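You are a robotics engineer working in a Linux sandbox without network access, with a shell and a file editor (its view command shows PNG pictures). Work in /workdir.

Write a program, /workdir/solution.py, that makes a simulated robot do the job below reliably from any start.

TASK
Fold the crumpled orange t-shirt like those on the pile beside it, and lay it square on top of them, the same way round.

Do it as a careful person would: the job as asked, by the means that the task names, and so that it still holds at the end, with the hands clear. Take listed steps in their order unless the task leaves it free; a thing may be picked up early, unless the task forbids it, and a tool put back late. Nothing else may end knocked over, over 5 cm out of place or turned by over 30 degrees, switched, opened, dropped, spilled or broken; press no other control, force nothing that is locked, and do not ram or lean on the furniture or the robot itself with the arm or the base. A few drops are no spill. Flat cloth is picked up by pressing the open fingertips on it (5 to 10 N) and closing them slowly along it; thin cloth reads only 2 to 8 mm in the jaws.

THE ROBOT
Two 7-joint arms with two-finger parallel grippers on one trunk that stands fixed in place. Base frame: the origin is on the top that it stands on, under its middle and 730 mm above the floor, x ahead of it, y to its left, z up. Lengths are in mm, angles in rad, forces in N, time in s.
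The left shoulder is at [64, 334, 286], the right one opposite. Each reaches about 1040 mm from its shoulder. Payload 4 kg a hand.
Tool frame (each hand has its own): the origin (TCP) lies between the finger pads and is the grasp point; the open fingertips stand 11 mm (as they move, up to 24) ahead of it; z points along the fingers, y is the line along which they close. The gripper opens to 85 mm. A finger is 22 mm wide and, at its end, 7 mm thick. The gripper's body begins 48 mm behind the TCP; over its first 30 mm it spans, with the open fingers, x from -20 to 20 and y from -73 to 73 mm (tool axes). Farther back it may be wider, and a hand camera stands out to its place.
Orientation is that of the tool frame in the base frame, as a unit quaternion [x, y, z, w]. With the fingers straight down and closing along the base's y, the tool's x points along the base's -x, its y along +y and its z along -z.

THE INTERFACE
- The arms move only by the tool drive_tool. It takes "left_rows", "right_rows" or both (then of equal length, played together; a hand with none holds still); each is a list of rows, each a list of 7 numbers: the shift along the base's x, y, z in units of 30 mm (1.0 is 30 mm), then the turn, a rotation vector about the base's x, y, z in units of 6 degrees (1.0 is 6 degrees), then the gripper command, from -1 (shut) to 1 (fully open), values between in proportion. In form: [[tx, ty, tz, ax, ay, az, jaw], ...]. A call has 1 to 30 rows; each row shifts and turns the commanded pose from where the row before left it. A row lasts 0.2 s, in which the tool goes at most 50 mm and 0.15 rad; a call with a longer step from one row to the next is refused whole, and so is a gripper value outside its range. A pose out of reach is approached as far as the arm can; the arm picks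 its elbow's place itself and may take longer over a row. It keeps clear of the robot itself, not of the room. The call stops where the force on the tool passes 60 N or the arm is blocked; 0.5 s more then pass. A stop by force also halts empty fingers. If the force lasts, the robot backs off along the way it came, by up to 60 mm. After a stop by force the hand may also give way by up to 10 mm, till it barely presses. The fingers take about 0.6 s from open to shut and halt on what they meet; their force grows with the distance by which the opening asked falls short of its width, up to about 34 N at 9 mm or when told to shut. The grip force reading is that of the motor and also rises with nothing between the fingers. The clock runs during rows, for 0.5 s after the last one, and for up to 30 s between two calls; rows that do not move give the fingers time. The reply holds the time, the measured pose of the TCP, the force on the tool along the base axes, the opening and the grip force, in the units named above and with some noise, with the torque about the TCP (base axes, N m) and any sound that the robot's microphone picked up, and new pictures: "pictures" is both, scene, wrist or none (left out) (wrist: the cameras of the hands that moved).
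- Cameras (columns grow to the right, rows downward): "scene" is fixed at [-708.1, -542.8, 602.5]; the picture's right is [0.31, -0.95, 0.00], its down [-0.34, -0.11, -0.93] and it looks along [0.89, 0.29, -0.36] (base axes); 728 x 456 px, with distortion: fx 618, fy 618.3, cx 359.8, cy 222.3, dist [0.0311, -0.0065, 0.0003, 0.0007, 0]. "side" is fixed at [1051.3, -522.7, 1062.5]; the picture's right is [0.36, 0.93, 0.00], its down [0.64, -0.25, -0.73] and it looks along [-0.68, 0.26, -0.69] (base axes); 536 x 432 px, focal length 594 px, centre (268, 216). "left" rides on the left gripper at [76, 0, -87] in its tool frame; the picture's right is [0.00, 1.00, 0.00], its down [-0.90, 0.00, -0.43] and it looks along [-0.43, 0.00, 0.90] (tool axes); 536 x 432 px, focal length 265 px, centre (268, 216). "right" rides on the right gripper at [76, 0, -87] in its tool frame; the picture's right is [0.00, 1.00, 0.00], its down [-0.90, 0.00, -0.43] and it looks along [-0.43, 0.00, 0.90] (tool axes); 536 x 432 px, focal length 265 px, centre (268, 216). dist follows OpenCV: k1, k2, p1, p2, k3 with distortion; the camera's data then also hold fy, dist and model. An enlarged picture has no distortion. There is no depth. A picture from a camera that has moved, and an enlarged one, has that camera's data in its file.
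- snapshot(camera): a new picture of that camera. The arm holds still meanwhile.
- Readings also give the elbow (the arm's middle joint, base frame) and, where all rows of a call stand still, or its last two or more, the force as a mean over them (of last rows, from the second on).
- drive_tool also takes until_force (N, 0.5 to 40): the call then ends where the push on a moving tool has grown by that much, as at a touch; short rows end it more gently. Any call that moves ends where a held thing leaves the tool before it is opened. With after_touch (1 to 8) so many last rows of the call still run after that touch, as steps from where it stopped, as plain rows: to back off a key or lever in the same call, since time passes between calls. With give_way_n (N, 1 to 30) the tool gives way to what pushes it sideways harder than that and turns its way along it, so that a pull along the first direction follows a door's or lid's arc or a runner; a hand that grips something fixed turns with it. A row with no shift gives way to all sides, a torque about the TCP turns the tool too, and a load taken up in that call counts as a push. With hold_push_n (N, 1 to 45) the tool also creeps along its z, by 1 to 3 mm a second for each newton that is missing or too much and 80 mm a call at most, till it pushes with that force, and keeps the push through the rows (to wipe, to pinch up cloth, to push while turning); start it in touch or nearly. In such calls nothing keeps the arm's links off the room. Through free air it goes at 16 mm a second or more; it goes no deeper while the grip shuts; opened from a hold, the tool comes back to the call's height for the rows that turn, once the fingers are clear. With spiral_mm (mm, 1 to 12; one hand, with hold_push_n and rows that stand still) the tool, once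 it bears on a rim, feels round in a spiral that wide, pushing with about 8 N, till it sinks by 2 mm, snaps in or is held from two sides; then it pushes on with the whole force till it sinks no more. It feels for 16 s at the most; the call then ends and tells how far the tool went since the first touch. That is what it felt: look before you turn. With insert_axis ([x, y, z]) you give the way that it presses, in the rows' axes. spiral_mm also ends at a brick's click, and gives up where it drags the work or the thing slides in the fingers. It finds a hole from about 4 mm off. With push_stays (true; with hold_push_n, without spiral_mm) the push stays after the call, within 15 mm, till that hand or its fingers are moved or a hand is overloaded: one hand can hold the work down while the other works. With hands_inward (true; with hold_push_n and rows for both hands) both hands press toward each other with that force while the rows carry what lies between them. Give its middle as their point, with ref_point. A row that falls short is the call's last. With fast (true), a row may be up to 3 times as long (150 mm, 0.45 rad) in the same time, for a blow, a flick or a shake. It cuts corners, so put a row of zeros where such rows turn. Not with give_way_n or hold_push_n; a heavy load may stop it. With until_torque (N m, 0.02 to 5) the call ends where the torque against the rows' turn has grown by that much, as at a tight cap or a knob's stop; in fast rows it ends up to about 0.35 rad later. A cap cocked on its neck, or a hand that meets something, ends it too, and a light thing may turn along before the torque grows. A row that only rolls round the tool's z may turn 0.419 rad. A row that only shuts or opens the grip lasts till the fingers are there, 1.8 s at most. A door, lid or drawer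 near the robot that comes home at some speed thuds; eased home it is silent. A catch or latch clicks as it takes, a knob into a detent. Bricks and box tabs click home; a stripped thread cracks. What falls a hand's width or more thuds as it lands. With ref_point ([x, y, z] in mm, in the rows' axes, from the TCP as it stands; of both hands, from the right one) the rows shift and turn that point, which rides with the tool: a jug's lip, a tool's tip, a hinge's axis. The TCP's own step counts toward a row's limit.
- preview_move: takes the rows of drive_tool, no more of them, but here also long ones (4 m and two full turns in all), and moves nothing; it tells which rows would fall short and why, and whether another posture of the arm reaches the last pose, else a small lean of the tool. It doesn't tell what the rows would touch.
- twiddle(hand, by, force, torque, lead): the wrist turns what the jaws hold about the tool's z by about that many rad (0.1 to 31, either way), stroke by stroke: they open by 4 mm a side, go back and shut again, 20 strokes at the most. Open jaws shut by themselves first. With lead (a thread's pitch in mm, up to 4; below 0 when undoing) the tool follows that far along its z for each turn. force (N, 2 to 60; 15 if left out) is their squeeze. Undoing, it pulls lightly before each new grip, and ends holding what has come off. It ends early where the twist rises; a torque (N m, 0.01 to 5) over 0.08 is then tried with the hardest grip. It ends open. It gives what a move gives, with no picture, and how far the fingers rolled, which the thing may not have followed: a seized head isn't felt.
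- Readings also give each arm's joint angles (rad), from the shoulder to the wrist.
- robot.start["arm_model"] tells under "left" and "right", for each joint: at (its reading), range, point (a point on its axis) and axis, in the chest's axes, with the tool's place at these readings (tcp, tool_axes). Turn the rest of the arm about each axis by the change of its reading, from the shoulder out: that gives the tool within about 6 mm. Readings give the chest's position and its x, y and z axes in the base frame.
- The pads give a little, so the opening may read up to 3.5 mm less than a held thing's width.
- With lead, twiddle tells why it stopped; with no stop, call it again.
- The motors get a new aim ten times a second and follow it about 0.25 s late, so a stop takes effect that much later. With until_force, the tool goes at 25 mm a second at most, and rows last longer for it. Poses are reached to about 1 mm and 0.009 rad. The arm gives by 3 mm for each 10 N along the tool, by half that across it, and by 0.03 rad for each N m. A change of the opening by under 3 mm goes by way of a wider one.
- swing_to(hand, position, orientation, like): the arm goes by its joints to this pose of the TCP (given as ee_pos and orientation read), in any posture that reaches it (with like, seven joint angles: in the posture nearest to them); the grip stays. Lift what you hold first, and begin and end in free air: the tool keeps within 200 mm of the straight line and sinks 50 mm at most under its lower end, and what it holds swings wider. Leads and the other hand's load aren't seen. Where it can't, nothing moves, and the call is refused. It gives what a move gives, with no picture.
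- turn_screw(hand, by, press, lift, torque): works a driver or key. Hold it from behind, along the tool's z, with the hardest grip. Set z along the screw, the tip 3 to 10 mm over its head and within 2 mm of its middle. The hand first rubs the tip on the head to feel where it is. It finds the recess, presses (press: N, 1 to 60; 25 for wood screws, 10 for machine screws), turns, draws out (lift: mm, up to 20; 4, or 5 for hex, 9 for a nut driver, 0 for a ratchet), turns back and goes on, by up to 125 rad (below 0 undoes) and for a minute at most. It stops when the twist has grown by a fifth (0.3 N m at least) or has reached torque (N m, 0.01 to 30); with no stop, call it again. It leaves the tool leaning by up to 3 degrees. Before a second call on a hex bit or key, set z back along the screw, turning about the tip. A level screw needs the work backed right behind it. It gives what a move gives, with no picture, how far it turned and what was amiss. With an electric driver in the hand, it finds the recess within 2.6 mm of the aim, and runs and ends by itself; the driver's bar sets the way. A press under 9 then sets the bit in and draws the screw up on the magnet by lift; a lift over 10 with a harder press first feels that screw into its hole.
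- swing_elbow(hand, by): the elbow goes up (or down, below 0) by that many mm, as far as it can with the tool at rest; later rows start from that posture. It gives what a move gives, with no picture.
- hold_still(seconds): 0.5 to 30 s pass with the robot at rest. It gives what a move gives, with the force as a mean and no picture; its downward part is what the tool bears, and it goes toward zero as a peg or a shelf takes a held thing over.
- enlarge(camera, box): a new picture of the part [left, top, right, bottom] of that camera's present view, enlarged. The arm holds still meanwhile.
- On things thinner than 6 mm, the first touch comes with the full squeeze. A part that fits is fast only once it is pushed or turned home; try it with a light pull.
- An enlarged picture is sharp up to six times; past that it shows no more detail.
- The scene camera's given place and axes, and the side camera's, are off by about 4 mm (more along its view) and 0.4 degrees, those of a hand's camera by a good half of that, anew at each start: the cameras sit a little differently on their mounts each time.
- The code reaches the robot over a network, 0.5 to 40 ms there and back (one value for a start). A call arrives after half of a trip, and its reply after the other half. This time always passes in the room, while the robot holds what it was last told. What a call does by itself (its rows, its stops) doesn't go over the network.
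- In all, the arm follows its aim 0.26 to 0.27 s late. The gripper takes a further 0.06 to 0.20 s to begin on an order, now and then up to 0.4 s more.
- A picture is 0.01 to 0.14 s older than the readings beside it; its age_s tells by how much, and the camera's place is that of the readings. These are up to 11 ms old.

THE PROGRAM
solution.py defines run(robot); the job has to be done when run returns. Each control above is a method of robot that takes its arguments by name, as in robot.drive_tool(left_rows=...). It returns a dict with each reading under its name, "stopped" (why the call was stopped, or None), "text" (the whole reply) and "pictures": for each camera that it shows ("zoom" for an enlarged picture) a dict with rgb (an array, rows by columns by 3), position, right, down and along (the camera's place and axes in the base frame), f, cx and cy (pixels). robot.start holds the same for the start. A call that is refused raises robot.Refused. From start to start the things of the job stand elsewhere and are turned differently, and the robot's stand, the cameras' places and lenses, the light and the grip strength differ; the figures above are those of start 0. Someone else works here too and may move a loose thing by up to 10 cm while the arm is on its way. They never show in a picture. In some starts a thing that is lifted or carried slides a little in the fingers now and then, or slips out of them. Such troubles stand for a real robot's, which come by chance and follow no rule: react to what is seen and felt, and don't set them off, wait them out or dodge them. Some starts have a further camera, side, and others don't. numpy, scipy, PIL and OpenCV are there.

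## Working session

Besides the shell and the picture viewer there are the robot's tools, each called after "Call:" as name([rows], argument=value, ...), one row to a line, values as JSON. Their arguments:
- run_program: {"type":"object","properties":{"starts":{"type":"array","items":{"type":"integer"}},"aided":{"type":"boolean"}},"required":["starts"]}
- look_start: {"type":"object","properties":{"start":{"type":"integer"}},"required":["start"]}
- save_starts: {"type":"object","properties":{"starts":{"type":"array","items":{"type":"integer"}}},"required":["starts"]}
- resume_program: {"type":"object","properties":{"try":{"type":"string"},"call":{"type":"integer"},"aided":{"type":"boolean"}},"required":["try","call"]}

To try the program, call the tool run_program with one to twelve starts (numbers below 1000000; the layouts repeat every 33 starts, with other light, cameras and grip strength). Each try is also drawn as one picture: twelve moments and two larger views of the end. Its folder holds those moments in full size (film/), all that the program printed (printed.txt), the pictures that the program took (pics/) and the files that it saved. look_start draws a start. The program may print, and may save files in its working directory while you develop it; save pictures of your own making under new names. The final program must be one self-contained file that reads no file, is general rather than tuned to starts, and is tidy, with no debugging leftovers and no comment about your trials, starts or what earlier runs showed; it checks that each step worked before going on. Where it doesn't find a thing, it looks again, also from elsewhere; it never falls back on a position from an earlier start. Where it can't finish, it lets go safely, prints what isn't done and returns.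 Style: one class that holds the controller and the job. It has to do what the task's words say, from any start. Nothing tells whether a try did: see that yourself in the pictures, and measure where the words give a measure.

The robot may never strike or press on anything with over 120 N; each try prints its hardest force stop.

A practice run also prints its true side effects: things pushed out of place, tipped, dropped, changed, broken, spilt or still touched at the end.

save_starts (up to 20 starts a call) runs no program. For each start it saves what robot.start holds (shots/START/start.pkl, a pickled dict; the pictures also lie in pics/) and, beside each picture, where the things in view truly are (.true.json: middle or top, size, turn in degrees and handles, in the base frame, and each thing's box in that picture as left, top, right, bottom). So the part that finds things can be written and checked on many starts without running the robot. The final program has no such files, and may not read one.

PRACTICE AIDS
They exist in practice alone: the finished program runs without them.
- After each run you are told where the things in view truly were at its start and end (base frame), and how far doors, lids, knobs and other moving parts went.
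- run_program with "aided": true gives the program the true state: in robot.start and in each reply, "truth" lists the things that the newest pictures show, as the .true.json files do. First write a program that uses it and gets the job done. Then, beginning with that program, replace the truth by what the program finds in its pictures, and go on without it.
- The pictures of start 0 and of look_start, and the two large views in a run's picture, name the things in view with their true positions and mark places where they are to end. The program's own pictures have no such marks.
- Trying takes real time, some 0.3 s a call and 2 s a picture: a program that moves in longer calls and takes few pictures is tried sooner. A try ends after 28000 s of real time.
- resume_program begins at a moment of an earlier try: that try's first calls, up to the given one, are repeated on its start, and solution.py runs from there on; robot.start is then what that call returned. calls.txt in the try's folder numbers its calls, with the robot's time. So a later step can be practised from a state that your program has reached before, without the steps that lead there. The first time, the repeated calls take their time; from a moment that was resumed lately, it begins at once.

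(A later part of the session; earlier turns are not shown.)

View /workdir/dev/o.png

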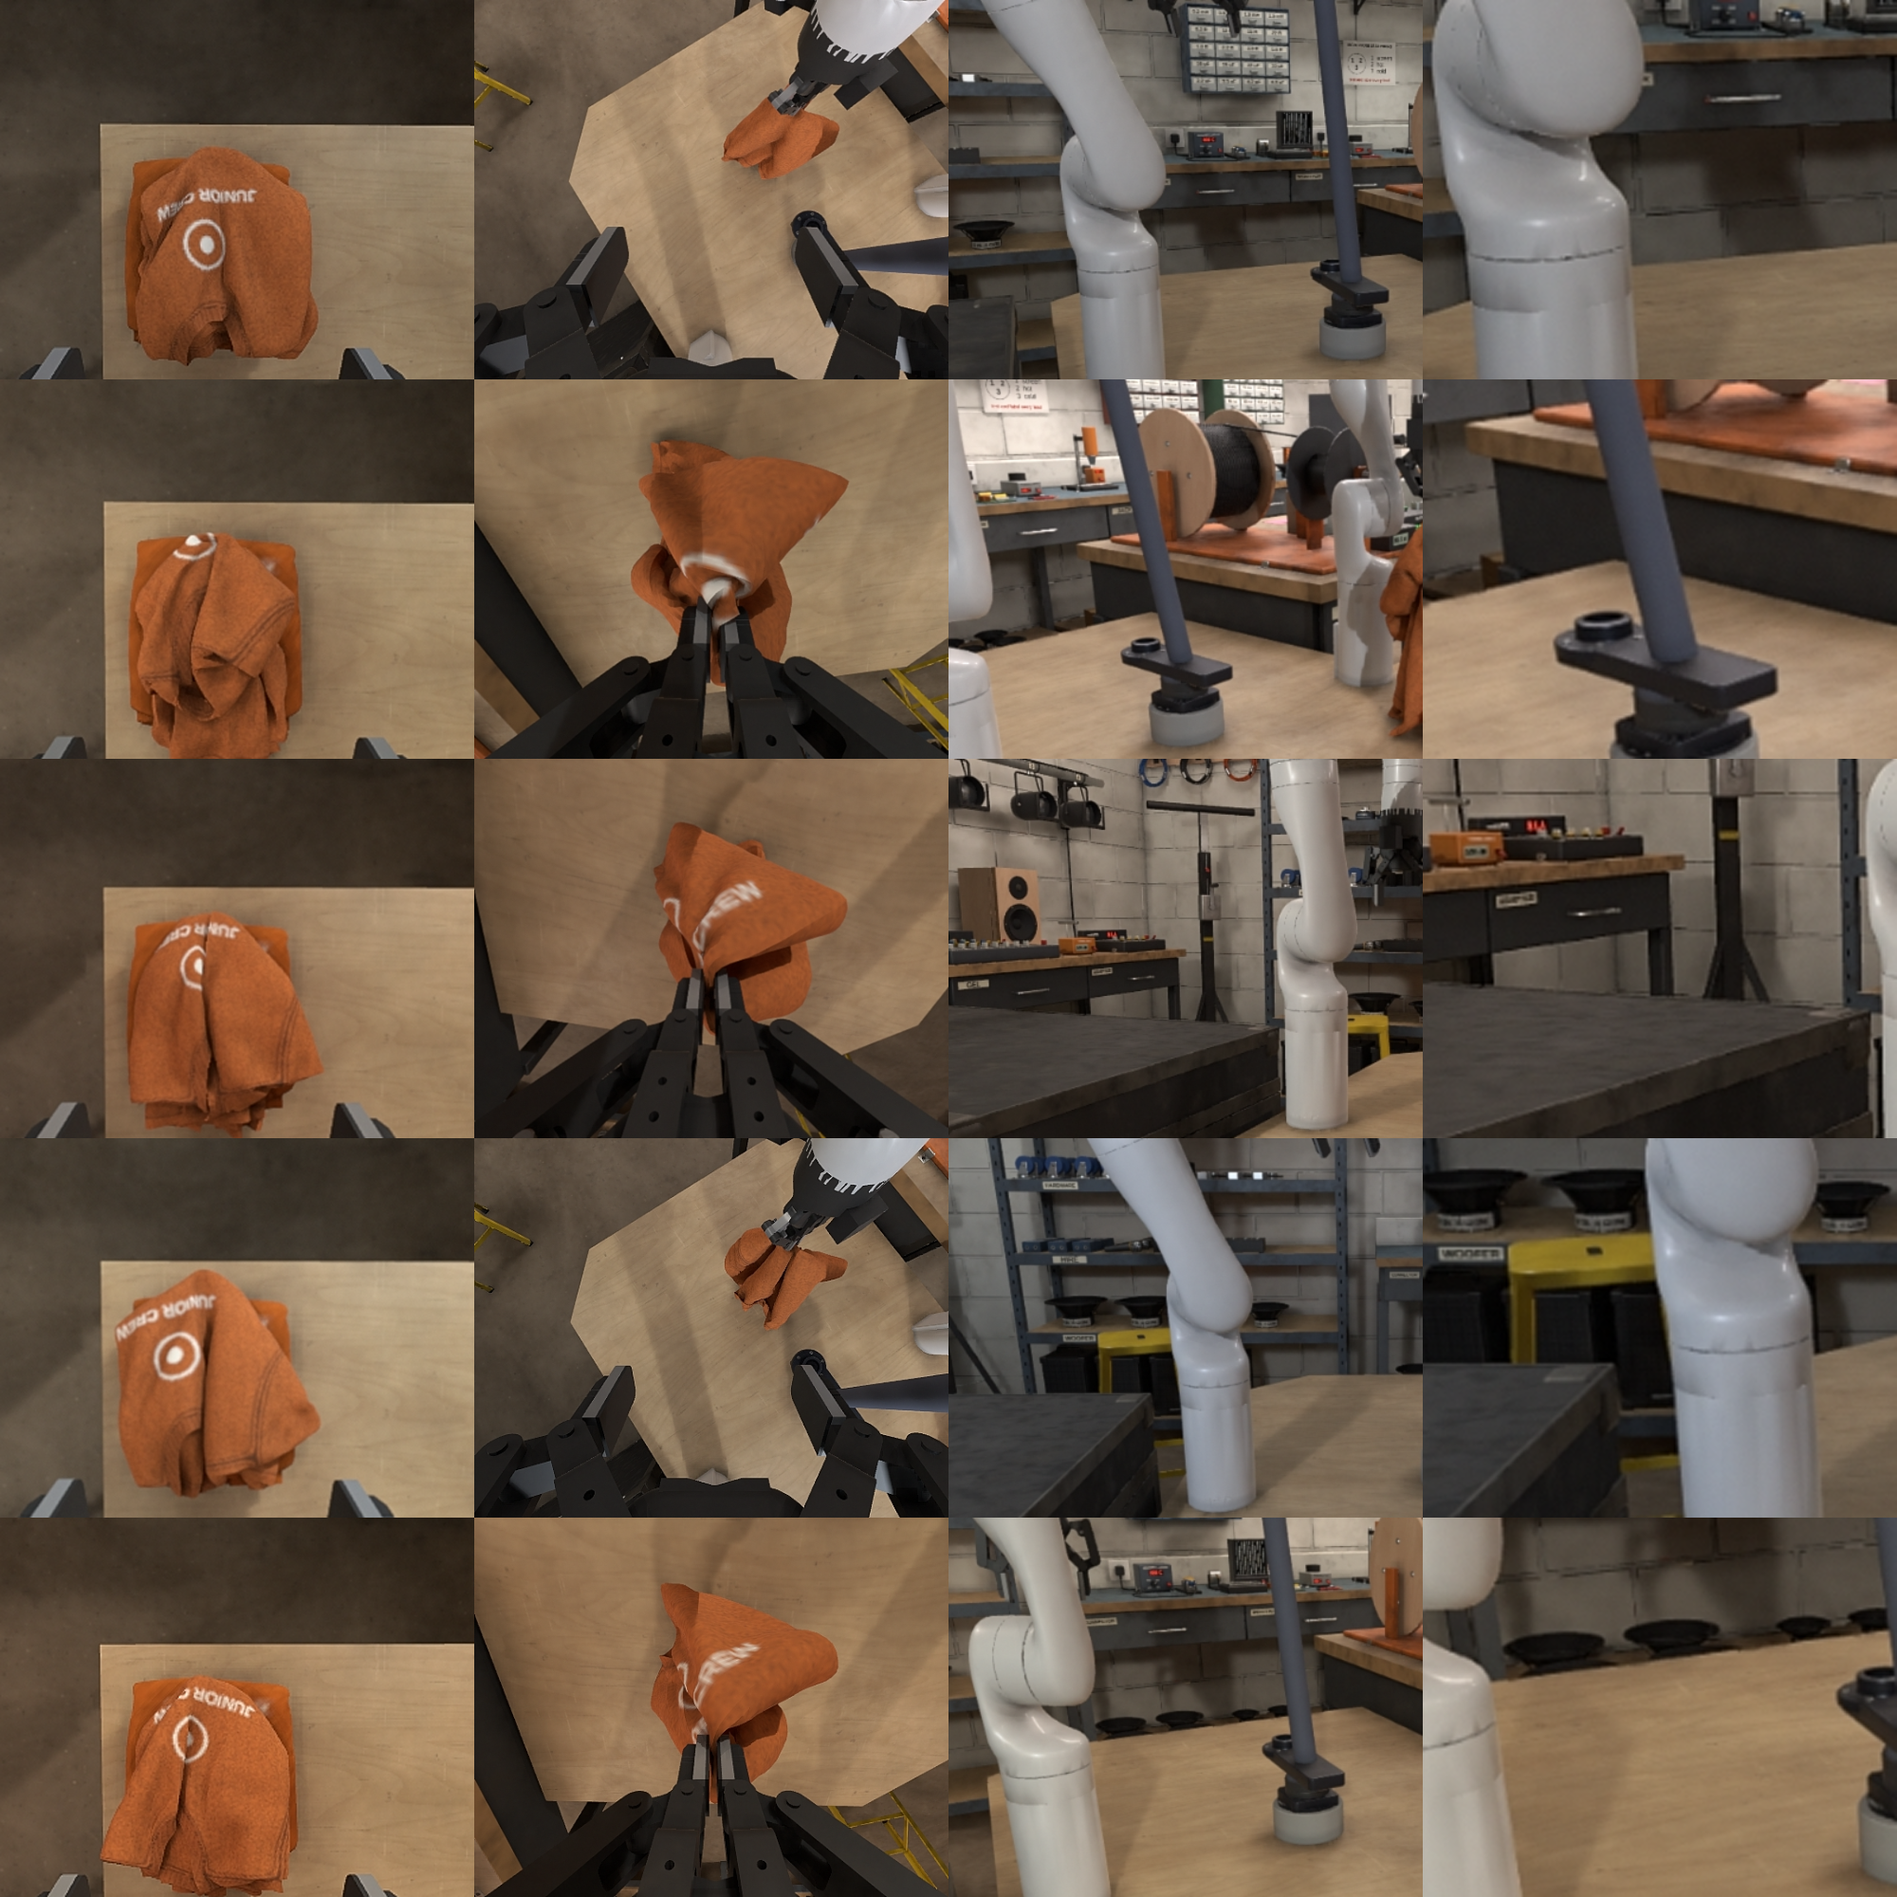

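```bash
cd /workdir && ls . src dev runs | head -150 && cat src/a_geom.py
```

```text
.:
dev
pics
runs
shots
solution.py
src
start0

dev:
e1.py
e2.py
e3.py
e4.py
e5.py
e6.py
geo.py
lay.py
lg.py
lib0.py
m.py
mock.py
mont.py
mos.py
o.png
pin.py
pole.py
render.py
rm.py
scene0.png
scene1.png
scene2.png
sh.py
side0.png
side1.png
side2.png
sol007.py
sol010.py
st.py
t1.py
t2.py
v1.py

runs:
003_start11
004_start10
004_start12
004_start4
004_start8
004_start9
005_start0
005_start1
005_start11
005_start13
005_start15
005_start17
005_start2
005_start23
005_start24
005_start3
005_start4
005_start7
006_start10
006_start12
006_start14
006_start16
006_start20
006_start28
006_start31
006_start32
006_start4
006_start5
006_start8
006_start9
007_start10
007_start12
007_start14
007_start16
007_start20
007_start28
007_start31
007_start32
007_start4
007_start5
007_start8
007_start9
008_start4
009_start5
010_start10
010_start12
010_start14
010_start16
010_start20
010_start28
010_start31
010_start32
010_start4
010_start5
010_start8
010_start9

src:
a_geom.py
b_sight.py
c_motion.py
dev_log.py
"""Spread a crumpled t-shirt, fold it like those on the pile and lay it on top of them."""
import itertools

import cv2
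import numpy as np
from scipy import ndimage, optimize
from scipy.spatial import cKDTree
from scipy.spatial.transform import Rotation

# A hand's pose is [x, y, z, yaw, lean x, lean y]: with no lean the fingers point down, the tool's x
# (the camera's side) points along yaw, and the lean tips the fingers that many rad toward x and y.
HANDS = ("left", "right")
OTHER = {"left": "right", "right": "left"}
SHOULDER = {"left": np.array([60.0, 330.0, 286.0]), "right": np.array([60.0, -330.0, 286.0])}
UPPER_ARM, FOREARM, HAND_LENGTH = 421.0, 314.0, 310.0
FINGERTIP = 23.0
CAMERA_AT, CAMERA_PITCH = np.array([76.0, 0.0, -87.0]), 0.445
# The fixed parts of the robot as capsules (end, end, radius): mast, head, mast plate, arm columns.
TRUNK = [((0, 0, 90), (-160, 0, 800), 24), ((-120, -70, 850), (-120, 70, 850), 75), ((-80, 0, 60), (50, 0, 60), 50),
         ((60, 330, 0), (60, 330, 290), 50), ((60, -330, 0), (60, -330, 290), 50)]
ARM_RADII = np.array([50, 55, 45, 45, 50, 48, 48, 45, 36, 36, 28, 22], float)


def wrap(angle):
    return (angle + np.pi) % (2 * np.pi) - np.pi


def heading(angle):
    return np.stack([np.cos(angle), np.sin(angle)], -1)


def bearing(vector):
    return np.arctan2(vector[..., 1], vector[..., 0])


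def length(vector):
    return np.sqrt((vector * vector).sum(-1))


def blend(a, b, share):
    """Points between a and b, one row for each share."""
    return np.asarray(a, float) + np.multiply.outer(share, np.asarray(b, float) - a)


def placed(points, origin, angle):
    """Points (across, along) of a frame at origin whose 'along' points toward angle."""
    points, along = np.asarray(points, float), heading(np.asarray(angle, float))[..., None, :]
    across = np.stack([along[..., 1], -along[..., 0]], -1)
    return np.asarray(origin, float)[..., None, :] + points[..., :1] * across + points[..., 1:] * along


def local(points, origin, angle):
    """The inverse of placed, for one frame."""
    return (np.asarray(points, float) - origin) @ np.array([heading(angle - np.pi / 2), heading(angle)]).T


def tool_axes(pose):
    yaw, lx, ly = pose[..., 3], pose[..., 4], pose[..., 5]
    lean = np.hypot(lx, ly)
    sine, versine = np.sinc(lean / np.pi), -0.5 * np.sinc(lean / (2 * np.pi)) ** 2
    share = np.cos(yaw) * lx + np.sin(yaw) * ly
    x = np.stack([np.cos(yaw) + share * versine * lx, np.sin(yaw) + share * versine * ly, share * sine], -1)
    z = np.stack([lx * sine, ly * sine, -np.cos(lean)], -1)
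    return x, np.cross(z, x), z


def rotation(pose):
    return Rotation.from_matrix(np.stack(tool_axes(pose), -1))


def azimuth(hand, point):
    """The direction of a point from the arm's column; the cut lies on the arm's outer rear side."""
    side = np.sign(SHOULDER[hand][1])
    return wrap(bearing(point[..., :2] - SHOULDER[hand][:2]) + 0.6 * side) - 0.6 * side


def elbow_angles(out, up):
    """For a wrist so far out and up from the shoulder: its distance and the two links' elevations."""
    span = np.hypot(out, up)
    d = np.clip(span, 120.0, UPPER_ARM + FOREARM - 0.1)
    rise = np.arctan2(up, out)
    upper = rise + np.arccos((UPPER_ARM ** 2 + d * d - FOREARM ** 2) / (2 * UPPER_ARM * d))
    fore = rise - np.arccos((FOREARM ** 2 + d * d - UPPER_ARM ** 2) / (2 * FOREARM * d))
    return span, upper, fore


def lean_table():
    """The least outward lean with which the hand reaches each (radius, height), on a 20 mm grid."""
    radius, height, lean = np.meshgrid(np.arange(0, 1100, 20.0), np.arange(0, 1000, 20.0),
                                       np.linspace(-0.7, 1.7, 97), indexing="ij")
    out = radius - HAND_LENGTH * np.sin(lean)
    span, _, fore = elbow_angles(out, height + HAND_LENGTH * np.cos(lean) - SHOULDER["left"][2])
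    slack = np.minimum.reduce([690 - span, span - 280, 300 * (1.86 - np.abs(fore + np.pi / 2 - lean)), out - 90])
    best = np.argmax(np.minimum(slack, 0) - np.abs(lean), -1)
    return ndimage.gaussian_filter(lean[0, 0][best], 0.8, mode="nearest")


LEAN_TABLE = lean_table()


def reach_lean(hand, point):
    radius = length(point[..., :2] - SHOULDER[hand][:2])
    lean = ndimage.map_coordinates(LEAN_TABLE, [radius.ravel() / 20, point[..., 2].ravel() / 20], order=1, mode="nearest")
    return lean.reshape(radius.shape)[..., None] * heading(azimuth(hand, point))


def posed(hand, xy, z, yaw=None):
    """The pose at a place that leans no more than it has to; without a yaw the camera faces outward."""
    xy = np.asarray(xy, float)
    point = np.concatenate([xy, np.broadcast_to(z, xy.shape[:-1])[..., None]], -1)
    yaw = azimuth(hand, point) if yaw is None else np.broadcast_to(yaw, xy.shape[:-1])
    return np.concatenate([point, np.asarray(yaw)[..., None], reach_lean(hand, point)], -1)


def arm_shape(hand, pose):
    """The centres of the spheres that cover the arm, elbow up, and the slack in its joints (about mm)."""
    x, y, z = tool_axes(pose)
    tcp, shoulder = pose[..., :3], SHOULDER[hand]
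    wrist = tcp - HAND_LENGTH * z
    out, turn = length(wrist[..., :2] - shoulder[:2]), azimuth(hand, wrist)
    span, upper, _ = elbow_angles(out, wrist[..., 2] - shoulder[2])
    elbow = shoulder + UPPER_ARM * np.concatenate([np.cos(upper)[..., None] * heading(turn), np.sin(upper)[..., None]], -1)
    fore = wrist - elbow
    bend = np.arccos(np.clip((fore * z).sum(-1) / length(fore), -1, 1))
    slack = [728 - span, 1.5 * (span - 248), 300 * (2.02 - bend), out - 45,
             300 * (3.15 - np.abs(turn)), 150 * (2.95 - np.abs(pose[..., 3] - turn))]
    centres = [(shoulder + 2 * elbow) / 3, elbow, elbow + fore / 3, wrist - fore / 3, wrist, tcp - 225 * z, tcp - 145 * z,
               tcp - 160 * z + 55 * x, tcp - 75 * z + 30 * y, tcp - 75 * z - 30 * y, tcp - 87 * z + 76 * x, tcp - 10 * z]
    return np.stack(centres, -2), np.stack(slack, -1)


def trunk_distance(points):
    nearest = np.inf
    for a, b, radius in TRUNK:
        offset, axis = points - a, np.subtract(b, a, dtype=float)
        along = np.clip(offset @ axis / (axis @ axis), 0, 1)
        nearest = np.minimum(nearest, length(offset - along[..., None] * axis) - radius)
    return nearest


def margins(poses):
    """How far (mm) one arm or both are from each joint limit, from the trunk and from each other."""
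    found, spheres = [], []
    for hand, pose in poses.items():
        centres, slack = arm_shape(hand, pose)
        found += [slack, trunk_distance(centres) - ARM_RADII]
        spheres.append(centres)
    if len(spheres) == 2:
        found.append((length(spheres[0][..., None, :] - spheres[1][..., None, :, :]) - ARM_RADII).min(-1) - ARM_RADII)
    shape = found[-1].shape[:-1]
    return np.concatenate([np.broadcast_to(part, shape + part.shape[-1:]) for part in found], -1)


def clearance(poses):
    return margins(poses).min(-1)


def led(hand, points, start, end, share):
    """A path through the points whose yaw and lean pass from those of start to those of end."""
    lean = reach_lean(hand, points)
    lean += blend(start[4:] - reach_lean(hand, start[:3]), end[4:] - reach_lean(hand, end[:3]), share)
    return np.column_stack([points, blend(start[3], end[3], share), lean])


def swung(hand, start, end, share):
    """A first guess at a way: round the arm's column, and drawn in where it has to pass the mast."""
    base, ends = SHOULDER[hand][:2], np.array([start, end])
    first, last = azimuth(hand, ends)
    turn, radius, z = blend(first, last, share), blend(*length(ends[:, :2] - base), share), blend(start[2], end[2], share)
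    mast = -2.0 * np.sign(base[1])
    if (first - mast) * (last - mast) < 0:
        middle = np.clip((mast - first) / (last - first), 0.35, 0.65)
        turn = np.interp(share, [0, middle, 1], [first, mast, last])
        pull = np.interp(share, [0, middle - 0.12, middle + 0.12, 1], [0, 1, 1, 0])
        radius += pull * (185 - radius)
        z += pull * (np.clip(z, 330, 590) - z)
    way = led(hand, np.column_stack([base + radius[:, None] * heading(turn), z]), start, end, share)
    way[:, 3] = turn + blend(start[3] - first, end[3] - last, share)
    return way


def route(starts, ends, floor):
    """Smooth ways for the hands in ends that keep clear of the robot and, between their ends, above floor."""
    share, order = np.linspace(0, 1, 31), np.arange(1, 8)
    waves, scale = np.sin(np.pi * np.outer(share, order)) / order, np.array([1, 1, 1, 1 / 150, 1 / 250, 1 / 250])
    moving, stiffness = list(ends), (1 + 0.1 * order ** 2)[:, None]
    lines = np.array([blend(starts[hand], ends[hand], share) for hand in moving])
    guess = np.array([swung(hand, starts[hand], ends[hand], share) for hand in moving])
    lowest = np.array([np.minimum.reduce([np.full_like(share, floor), line[0, 2] + 2500 * share, line[-1, 2] + 2500 * (1 - share)])
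                       for line in lines])
    nudges = np.vstack([np.zeros(6 * len(moving)), np.eye(6 * len(moving))]).reshape(-1, len(moving), 1, 6) * scale

    def ways(bends):
        return lines + waves @ bends.reshape(len(moving), -1, 6) * scale

    def cost(bends):
        tried = ways(bends) + nudges
        poses = {**starts, **{hand: tried[:, i] for i, hand in enumerate(moving)}}
        harm = (np.maximum(30 - margins(poses), 0) ** 2).sum(-1) + (np.maximum(lowest - tried[..., 2], 0) ** 2).sum(1)
        slope = (harm[1:] - harm[0]).reshape(len(moving), 6, -1).transpose(0, 2, 1)
        bends = bends.reshape(len(moving), -1, 6)
        return 20 * harm[0].sum() + (stiffness * bends ** 2).sum(), (20 * waves.T @ slope + 2 * stiffness * bends).ravel()

    first = (np.linalg.pinv(waves) @ ((guess - lines) / scale)).ravel()
    best = optimize.minimize(cost, first, jac=True, method="L-BFGS-B", options={"maxfun": 45, "ftol": 2e-3}).x
    found = dict(zip(moving, ways(best)))
    return found, clearance({**starts, **found}).min()
```

```bash
cd /workdir && cat src/b_sight.py src/c_motion.py src/dev_log.py
```

```text
# Half the flat shirt's outline (across, along) from the hem's middle: hem, side, sleeve, shoulder, collar.
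OUTLINE = np.array([(0, 0), (167, 0), (172, 275), (216, 264), (270, 358), (150, 436), (56, 481), (28, 469), (0, 465)], float)
EMBLEM = np.array([0.0, 342.0])
MIRROR = np.array([-1.0, 1.0])
CELL = 2.5


def grid(centre, reach, cell=CELL):
    steps = np.arange(-reach, reach + cell / 2, cell)
    return np.stack(np.meshgrid(centre[0] + steps, centre[1] + steps, indexing="ij"), -1)


def sample(field, cells, points):
    """The values of a field over a grid at any points; zero outside the grid."""
    index = (points - cells[0, 0]) / (cells[1, 0, 0] - cells[0, 0, 0])
    return ndimage.map_coordinates(np.asarray(field, np.float32), np.moveaxis(index, -1, 0), order=1)


def project(picture, points):
    """The pixels at which a picture shows these points; far off for points behind the camera."""
    seen = (points - np.asarray(picture["position"])) @ np.array([picture["right"], picture["down"], picture["along"]]).T
    pixels = seen[..., :2] / np.maximum(seen[..., 2:], 1e-3) * picture["f"] + [picture["cx"], picture["cy"]]
    return np.clip(pixels, -1e4, 1e4).astype(np.float32)


def overhead(picture, image, cells, z):
    """An image of a picture's size, drawn on a level grid at height z."""
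    return cv2.remap(image, project(picture, np.dstack([cells, np.full(cells.shape[:2], z)])), None, cv2.INTER_LINEAR)


def tints(picture):
    """For each pixel: log red over green, log green over blue, and log green."""
    logs = np.log(cv2.GaussianBlur(np.asarray(picture["rgb"], np.float32), (0, 0), 0.7) + 2)
    return np.dstack([logs[..., 0] - logs[..., 1], logs[..., 1] - logs[..., 2], logs[..., 1]])


def materials(picture):
    """For each pixel, whether it shows orange cloth, bare wood, or something pale like the print."""
    red, yellow, light = np.moveaxis(tints(picture), -1, 0)
    orange = (red > 0.42) & (yellow > 0.3) & (light > 3.0)
    wood = (red <= 0.42) & (red + yellow > 0.26) & (light > 3.9)
    return np.dstack([orange, wood, (red < 0.36) & (light > 4.5)]).astype(np.float32)


def hidden(picture, centres, radii):
    """The pixels that these spheres cover."""
    mask = np.zeros(picture["rgb"].shape[:2], np.uint8)
    for centre, radius in zip(centres, radii):
        sight = centre - picture["position"]
        if sight @ picture["along"] > radius:
            rim = np.linalg.svd(sight[None])[2][1:]
            ring = centre + radius * heading(np.linspace(0, 2 * np.pi, 14)) @ rim
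            cv2.fillConvexPoly(mask, project(picture, ring).astype(np.int32), 1)
    return mask > 0


def biggest(mask):
    labels, count = ndimage.label(mask)
    return labels == 1 + np.argmax(np.bincount(labels.ravel(), minlength=2)[1:]) if count else mask


def rim_points(line, spacing=8.0):
    """Points along a line that runs anticlockwise round a shape, and the outward normal at each."""
    points, normals = [], []
    for a, b in zip(line, line[1:]):
        count = max(1, round(length(b - a) / spacing))
        points.append(blend(a, b, (np.arange(count) + 0.5) / count))
        normals.append(np.tile(heading(bearing(b - a) - np.pi / 2), (count, 1)))
    return np.vstack(points), np.vstack(normals)


def fit_outline(cells, field, line, angles):
    """The origin and angle at which a line best follows the rim of a field (1 in, -1 out), and how well."""
    points, normals = rim_points(line)
    middle, cell = points.mean(0), cells[1, 0, 0] - cells[0, 0, 0]
    field = np.asarray(field, np.float32)

    def probes(gap):
        return np.vstack([points - gap * normals, points + gap * normals]) - middle

    signs = np.repeat([0.5, -0.5], len(points)) / len(points)
    rough = cv2.GaussianBlur(field, (0, 0), 7 / cell)[::2, ::2]
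    half, tries = int(length(probes(11)).max() / cell / 2) + 2, []
    padded = np.pad(rough, half)
    for angle in angles:
        stamp = np.zeros((2 * half + 1, 2 * half + 1), np.float32)
        np.add.at(stamp, tuple(np.round(placed(probes(11), (0, 0), angle) / cell / 2 + half).astype(int).T), signs)
        _, score, _, (column, row) = cv2.minMaxLoc(cv2.matchTemplate(padded, stamp, cv2.TM_CCORR))
        tries.append((score, *cells[2 * row, 2 * column], angle))
    fine, pairs = cv2.GaussianBlur(field, (0, 0), 3.5 / cell), probes(7)
    first = np.array(max(tries)[1:])
    best = optimize.minimize(lambda guess: -signs @ sample(fine, cells, placed(pairs, guess[:2], guess[2])), first,
                             method="Nelder-Mead", options={"initial_simplex": first + np.eye(4, 3) * [5, 5, 0.04], "xatol": 0.01})
    return placed([-middle], best.x[:2], best.x[2])[0], wrap(best.x[2]), -best.fun


def own_fingers(picture):
    """The pixels in which a hand's camera may show that hand."""
    rows, columns = np.indices(picture["rgb"].shape[:2])
    aside, low = np.abs(columns - picture["cx"]) / picture["f"], (rows - picture["cy"]) / picture["f"]
    return (low > 0.58) | ((low > 0.12) & (aside > 0.33))


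def cloth_map(pictures, cells, z, allowed):
    """The biggest patch of cloth on the allowed cells, a field (1 on it, -1 off it, 0 unseen) and its print."""
    layers = np.array([overhead(picture, picture["materials"], cells, z) for picture in pictures]) > 0.5
    bare = layers[..., 1].any(0)
    cloth = layers[..., 0].any(0) & ~bare & allowed
    cloth = ndimage.binary_fill_holes(biggest(ndimage.binary_opening(cloth)))
    printed = ndimage.binary_erosion(cloth, iterations=3) & (layers[..., 2] & ~layers[..., 0]).any(0)
    return cloth, np.where(cloth, 1.0, -1.0 * bare), printed


class Mishap(Exception):
    """A step did not go as planned; the job goes on from a new look."""


class ShirtFolder:
    def __init__(self, robot):
        self.robot, self.reply = robot, dict(robot.start)
        self.pose = {hand: self.measured(hand) for hand in HANDS}
        self.jaw = {hand: float(np.clip(self.reply[hand + "_width"], 0, 85)) for hand in HANDS}
        self.rows = {hand: [] for hand in HANDS}
        self.room = self.pile = None

    # ---- moving ----

    def call(self, name, **arguments):
        reply = getattr(self.robot, name)(**arguments)
        self.reply.update(reply)
        return reply

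    def measured(self, hand):
        point = np.array(self.reply[hand + "_ee_pos"], float)
        turn = Rotation.from_quat(self.reply[hand + "_orientation"])
        z = turn.apply([0, 0, 1])
        lean = np.arccos(np.clip(-z[2], -1, 1)) * heading(bearing(z))
        x = (Rotation.from_rotvec([-lean[1], lean[0], 0]) * turn).apply([1, 0, 0])
        outward = azimuth(hand, point)
        return np.array([*point, outward + wrap(bearing(x) - outward), *lean])

    def queue(self, ways, pace=48.0, ramp=1):
        """Add rows that follow the ways at up to pace mm a row, easing in and out over ramp rows."""
        turn = 0.14 if pace < 50 else 0.25
        effort = 1e-6
        for hand, way in ways.items():
            turns, wrist = rotation(way), way[:, :3] - HAND_LENGTH * tool_axes(way)[2]
            effort = np.maximum.reduce([effort + np.zeros(len(way) - 1), length(np.diff(way[:, :3], axis=0)) / pace,
                                        (turns[1:] * turns[:-1].inv()).magnitude() / turn,
                                        np.abs(np.diff(azimuth(hand, wrist))) / 0.25])
        spent = np.concatenate([[0], np.cumsum(effort)])
        for count in itertools.count(1):
            rank = np.arange(1, count + 1)
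            speeds = np.minimum(1, np.minimum(rank, rank[::-1]) / (ramp + 1))
            if speeds.sum() >= spent[-1]:
                break
        for mark in np.cumsum(speeds) * spent[-1] / speeds.sum():
            self.step({hand: np.array([np.interp(mark, spent, part) for part in way.T]) for hand, way in ways.items()})

    def step(self, poses=None):
        """Add one row that ends at these poses; the other hands stand still."""
        for hand in HANDS:
            before, after = self.pose[hand], (poses or {}).get(hand, self.pose[hand])
            turn = (rotation(after) * rotation(before).inv()).as_rotvec(degrees=True)
            self.rows[hand].append([*map(float, (after - before)[:3] / 30), *map(float, turn / 6), self.jaw[hand] / 42.5 - 1])
            self.pose[hand] = after

    def send(self, hands=HANDS, **options):
        """Play the queued rows, and make sure that the hands got there."""
        rows, self.rows = self.rows, {hand: [] for hand in HANDS}
        for first in range(0, len(rows["left"]), 30):
            batch = {hand + "_rows": rows[hand][first:first + 30] for hand in hands}
            steps = np.concatenate(list(batch.values()))
            fast = length(steps[:, :3]).max() > 1.65 or length(steps[:, 3:6]).max() > 1.42
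            last = first + 30 >= len(rows["left"])
            reply = self.call("drive_tool", **batch, **(options if last else {}), **({"fast": True} if fast else {}))
            if reply["stopped"]:
                self.pose = {hand: self.measured(hand) for hand in HANDS}
                raise Mishap(reply["stopped"])
        off = {hand: self.measured(hand) for hand in HANDS}
        if "hold_push_n" in options:
            for hand in hands:
                self.pose[hand] = np.concatenate([off[hand][:3], self.pose[hand][3:]])
        elif max(length(off[hand][:3] - self.pose[hand][:3]) for hand in HANDS) > 25:
            self.pose = off
            raise Mishap("an arm fell short of its aim")

    def travel(self, goals, floor=130.0, pace=90.0, ramp=1):
        """Queue a way round the robot's own parts; where both hands cannot go at once, they take turns."""
        ways, spare = route(self.pose, goals, floor)
        plans = [(spare, [ways])]
        if spare < 0 and len(goals) == 2:
            for first, second in itertools.permutations(goals):
                one, spare_one = route(self.pose, {first: goals[first]}, floor)
                two, spare_two = route({**self.pose, first: goals[first]}, {second: goals[second]}, floor)
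                plans.append((min(spare_one, spare_two), [one, two]))
        spare, legs = max(plans, key=lambda plan: plan[0])
        if spare < min(-20, clearance(self.pose) - 10):
            raise Mishap("no free way for the arms")
        for ways in legs:
            self.queue(ways, pace, ramp)

    def shift(self, hands, offset, pace=48.0, ramp=0):
        self.queue({hand: np.array([self.pose[hand], self.pose[hand] + [*offset, 0, 0, 0]]) for hand in hands}, pace, ramp)

    def swing(self, hand, pose):
        """Go by the joints to a pose, and arrive with the elbow up."""
        wrist, side = pose[:3] - HAND_LENGTH * tool_axes(pose)[2], -np.sign(SHOULDER[hand][1])
        _, upper, fore = elbow_angles(length(wrist[:2] - SHOULDER[hand][:2]), wrist[2] - SHOULDER[hand][2])
        turn = azimuth(hand, wrist)
        like = [side * turn, np.pi / 2 - upper, 0, upper - fore, 0, fore + np.pi / 2 - length(pose[4:]), side * (pose[3] - turn)]
        reply = self.call("swing_to", hand=hand, position=pose[:3].tolist(), orientation=rotation(pose).as_quat().tolist(),
                          like=[float(angle) for angle in like])
        self.pose[hand] = self.measured(hand)
        if reply["stopped"]:
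            raise Mishap(reply["stopped"])

    def follow(self, paths, pace=48.0, ramp=1, yaws=None):
        """Queue a way along points for each hand; they keep their yaw unless given another."""
        ways = {}
        for hand, points in paths.items():
            start = self.pose[hand]
            points = np.vstack([start[:3], points])
            points = ndimage.zoom(points, (max(1, 24 / len(points)), 1), order=1)
            end = posed(hand, points[-1, :2], points[-1, 2], (yaws or {}).get(hand, start[3]))
            ways[hand] = led(hand, points, start, end, np.linspace(0, 1, len(points)))
        self.queue(ways, pace, ramp)

    @staticmethod
    def outlook(hand, turn, radius=230.0, lean=0.6, z=500.0):
        """A high pose near the arm's column from which its camera looks out along turn."""
        return np.array([*SHOULDER[hand][:2] + radius * heading(turn), z, turn, *lean * heading(turn)])


import time as _time, json as _json, pickle as _pickle, traceback as _tb


class DevMixin:
    def __init__(self, robot):
        self._t0 = _time.time(); self._n = 0; self._log = open('log.txt', 'w')
        super().__init__(robot)

    def note(self, *a):
        with np.printoptions(precision=2, suppress=True, linewidth=200):
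            print(*a, file=self._log, flush=True)

    def call(self, name, **k):
        r = super().call(name, **k); self._n += 1
        if name in ('snapshot', 'enlarge'):
            self.note(f'#{self._n} {name} {k}')
        else:
            n = len(k.get('left_rows', k.get('right_rows', [])))
            self.note(f"#{self._n} [{_time.time()-self._t0:.0f} t={r.get('t')}] {name} n={n}", {a: b for a, b in k.items() if 'rows' not in a and name == 'drive_tool'})
            for h in HANDS:
                if h + '_ee_pos' in r:
                    m = self.measured(h)
                    self.note(f"     {h[0]} {m[:3].round()} {m[3:]} err {(m-self.pose[h])[:3].round(1)} {np.degrees((rotation(m)*rotation(self.pose[h]).inv()).magnitude()):.1f} F{r[h+'_wrist_force']} w{r[h+'_width']} g{r[h+'_grasp_force']} q{np.round(r[h+'_joint angles'],2)}")
            for l in r['text'].split('\n'):
                if not l.startswith(('t:', 'left_', 'right_', 'chest', 'left joints', 'right joints')): self.note('     !', l[:300])
        for t in r.get('truth', []):
            if 'crew' in t['name']:
                self.truth = t; self.note('     TRUTH', {a: b for a, b in t.items() if a not in ('name', 'box')})
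            elif t['centre'][2] > 45: self.true_pile = t
        return r
```

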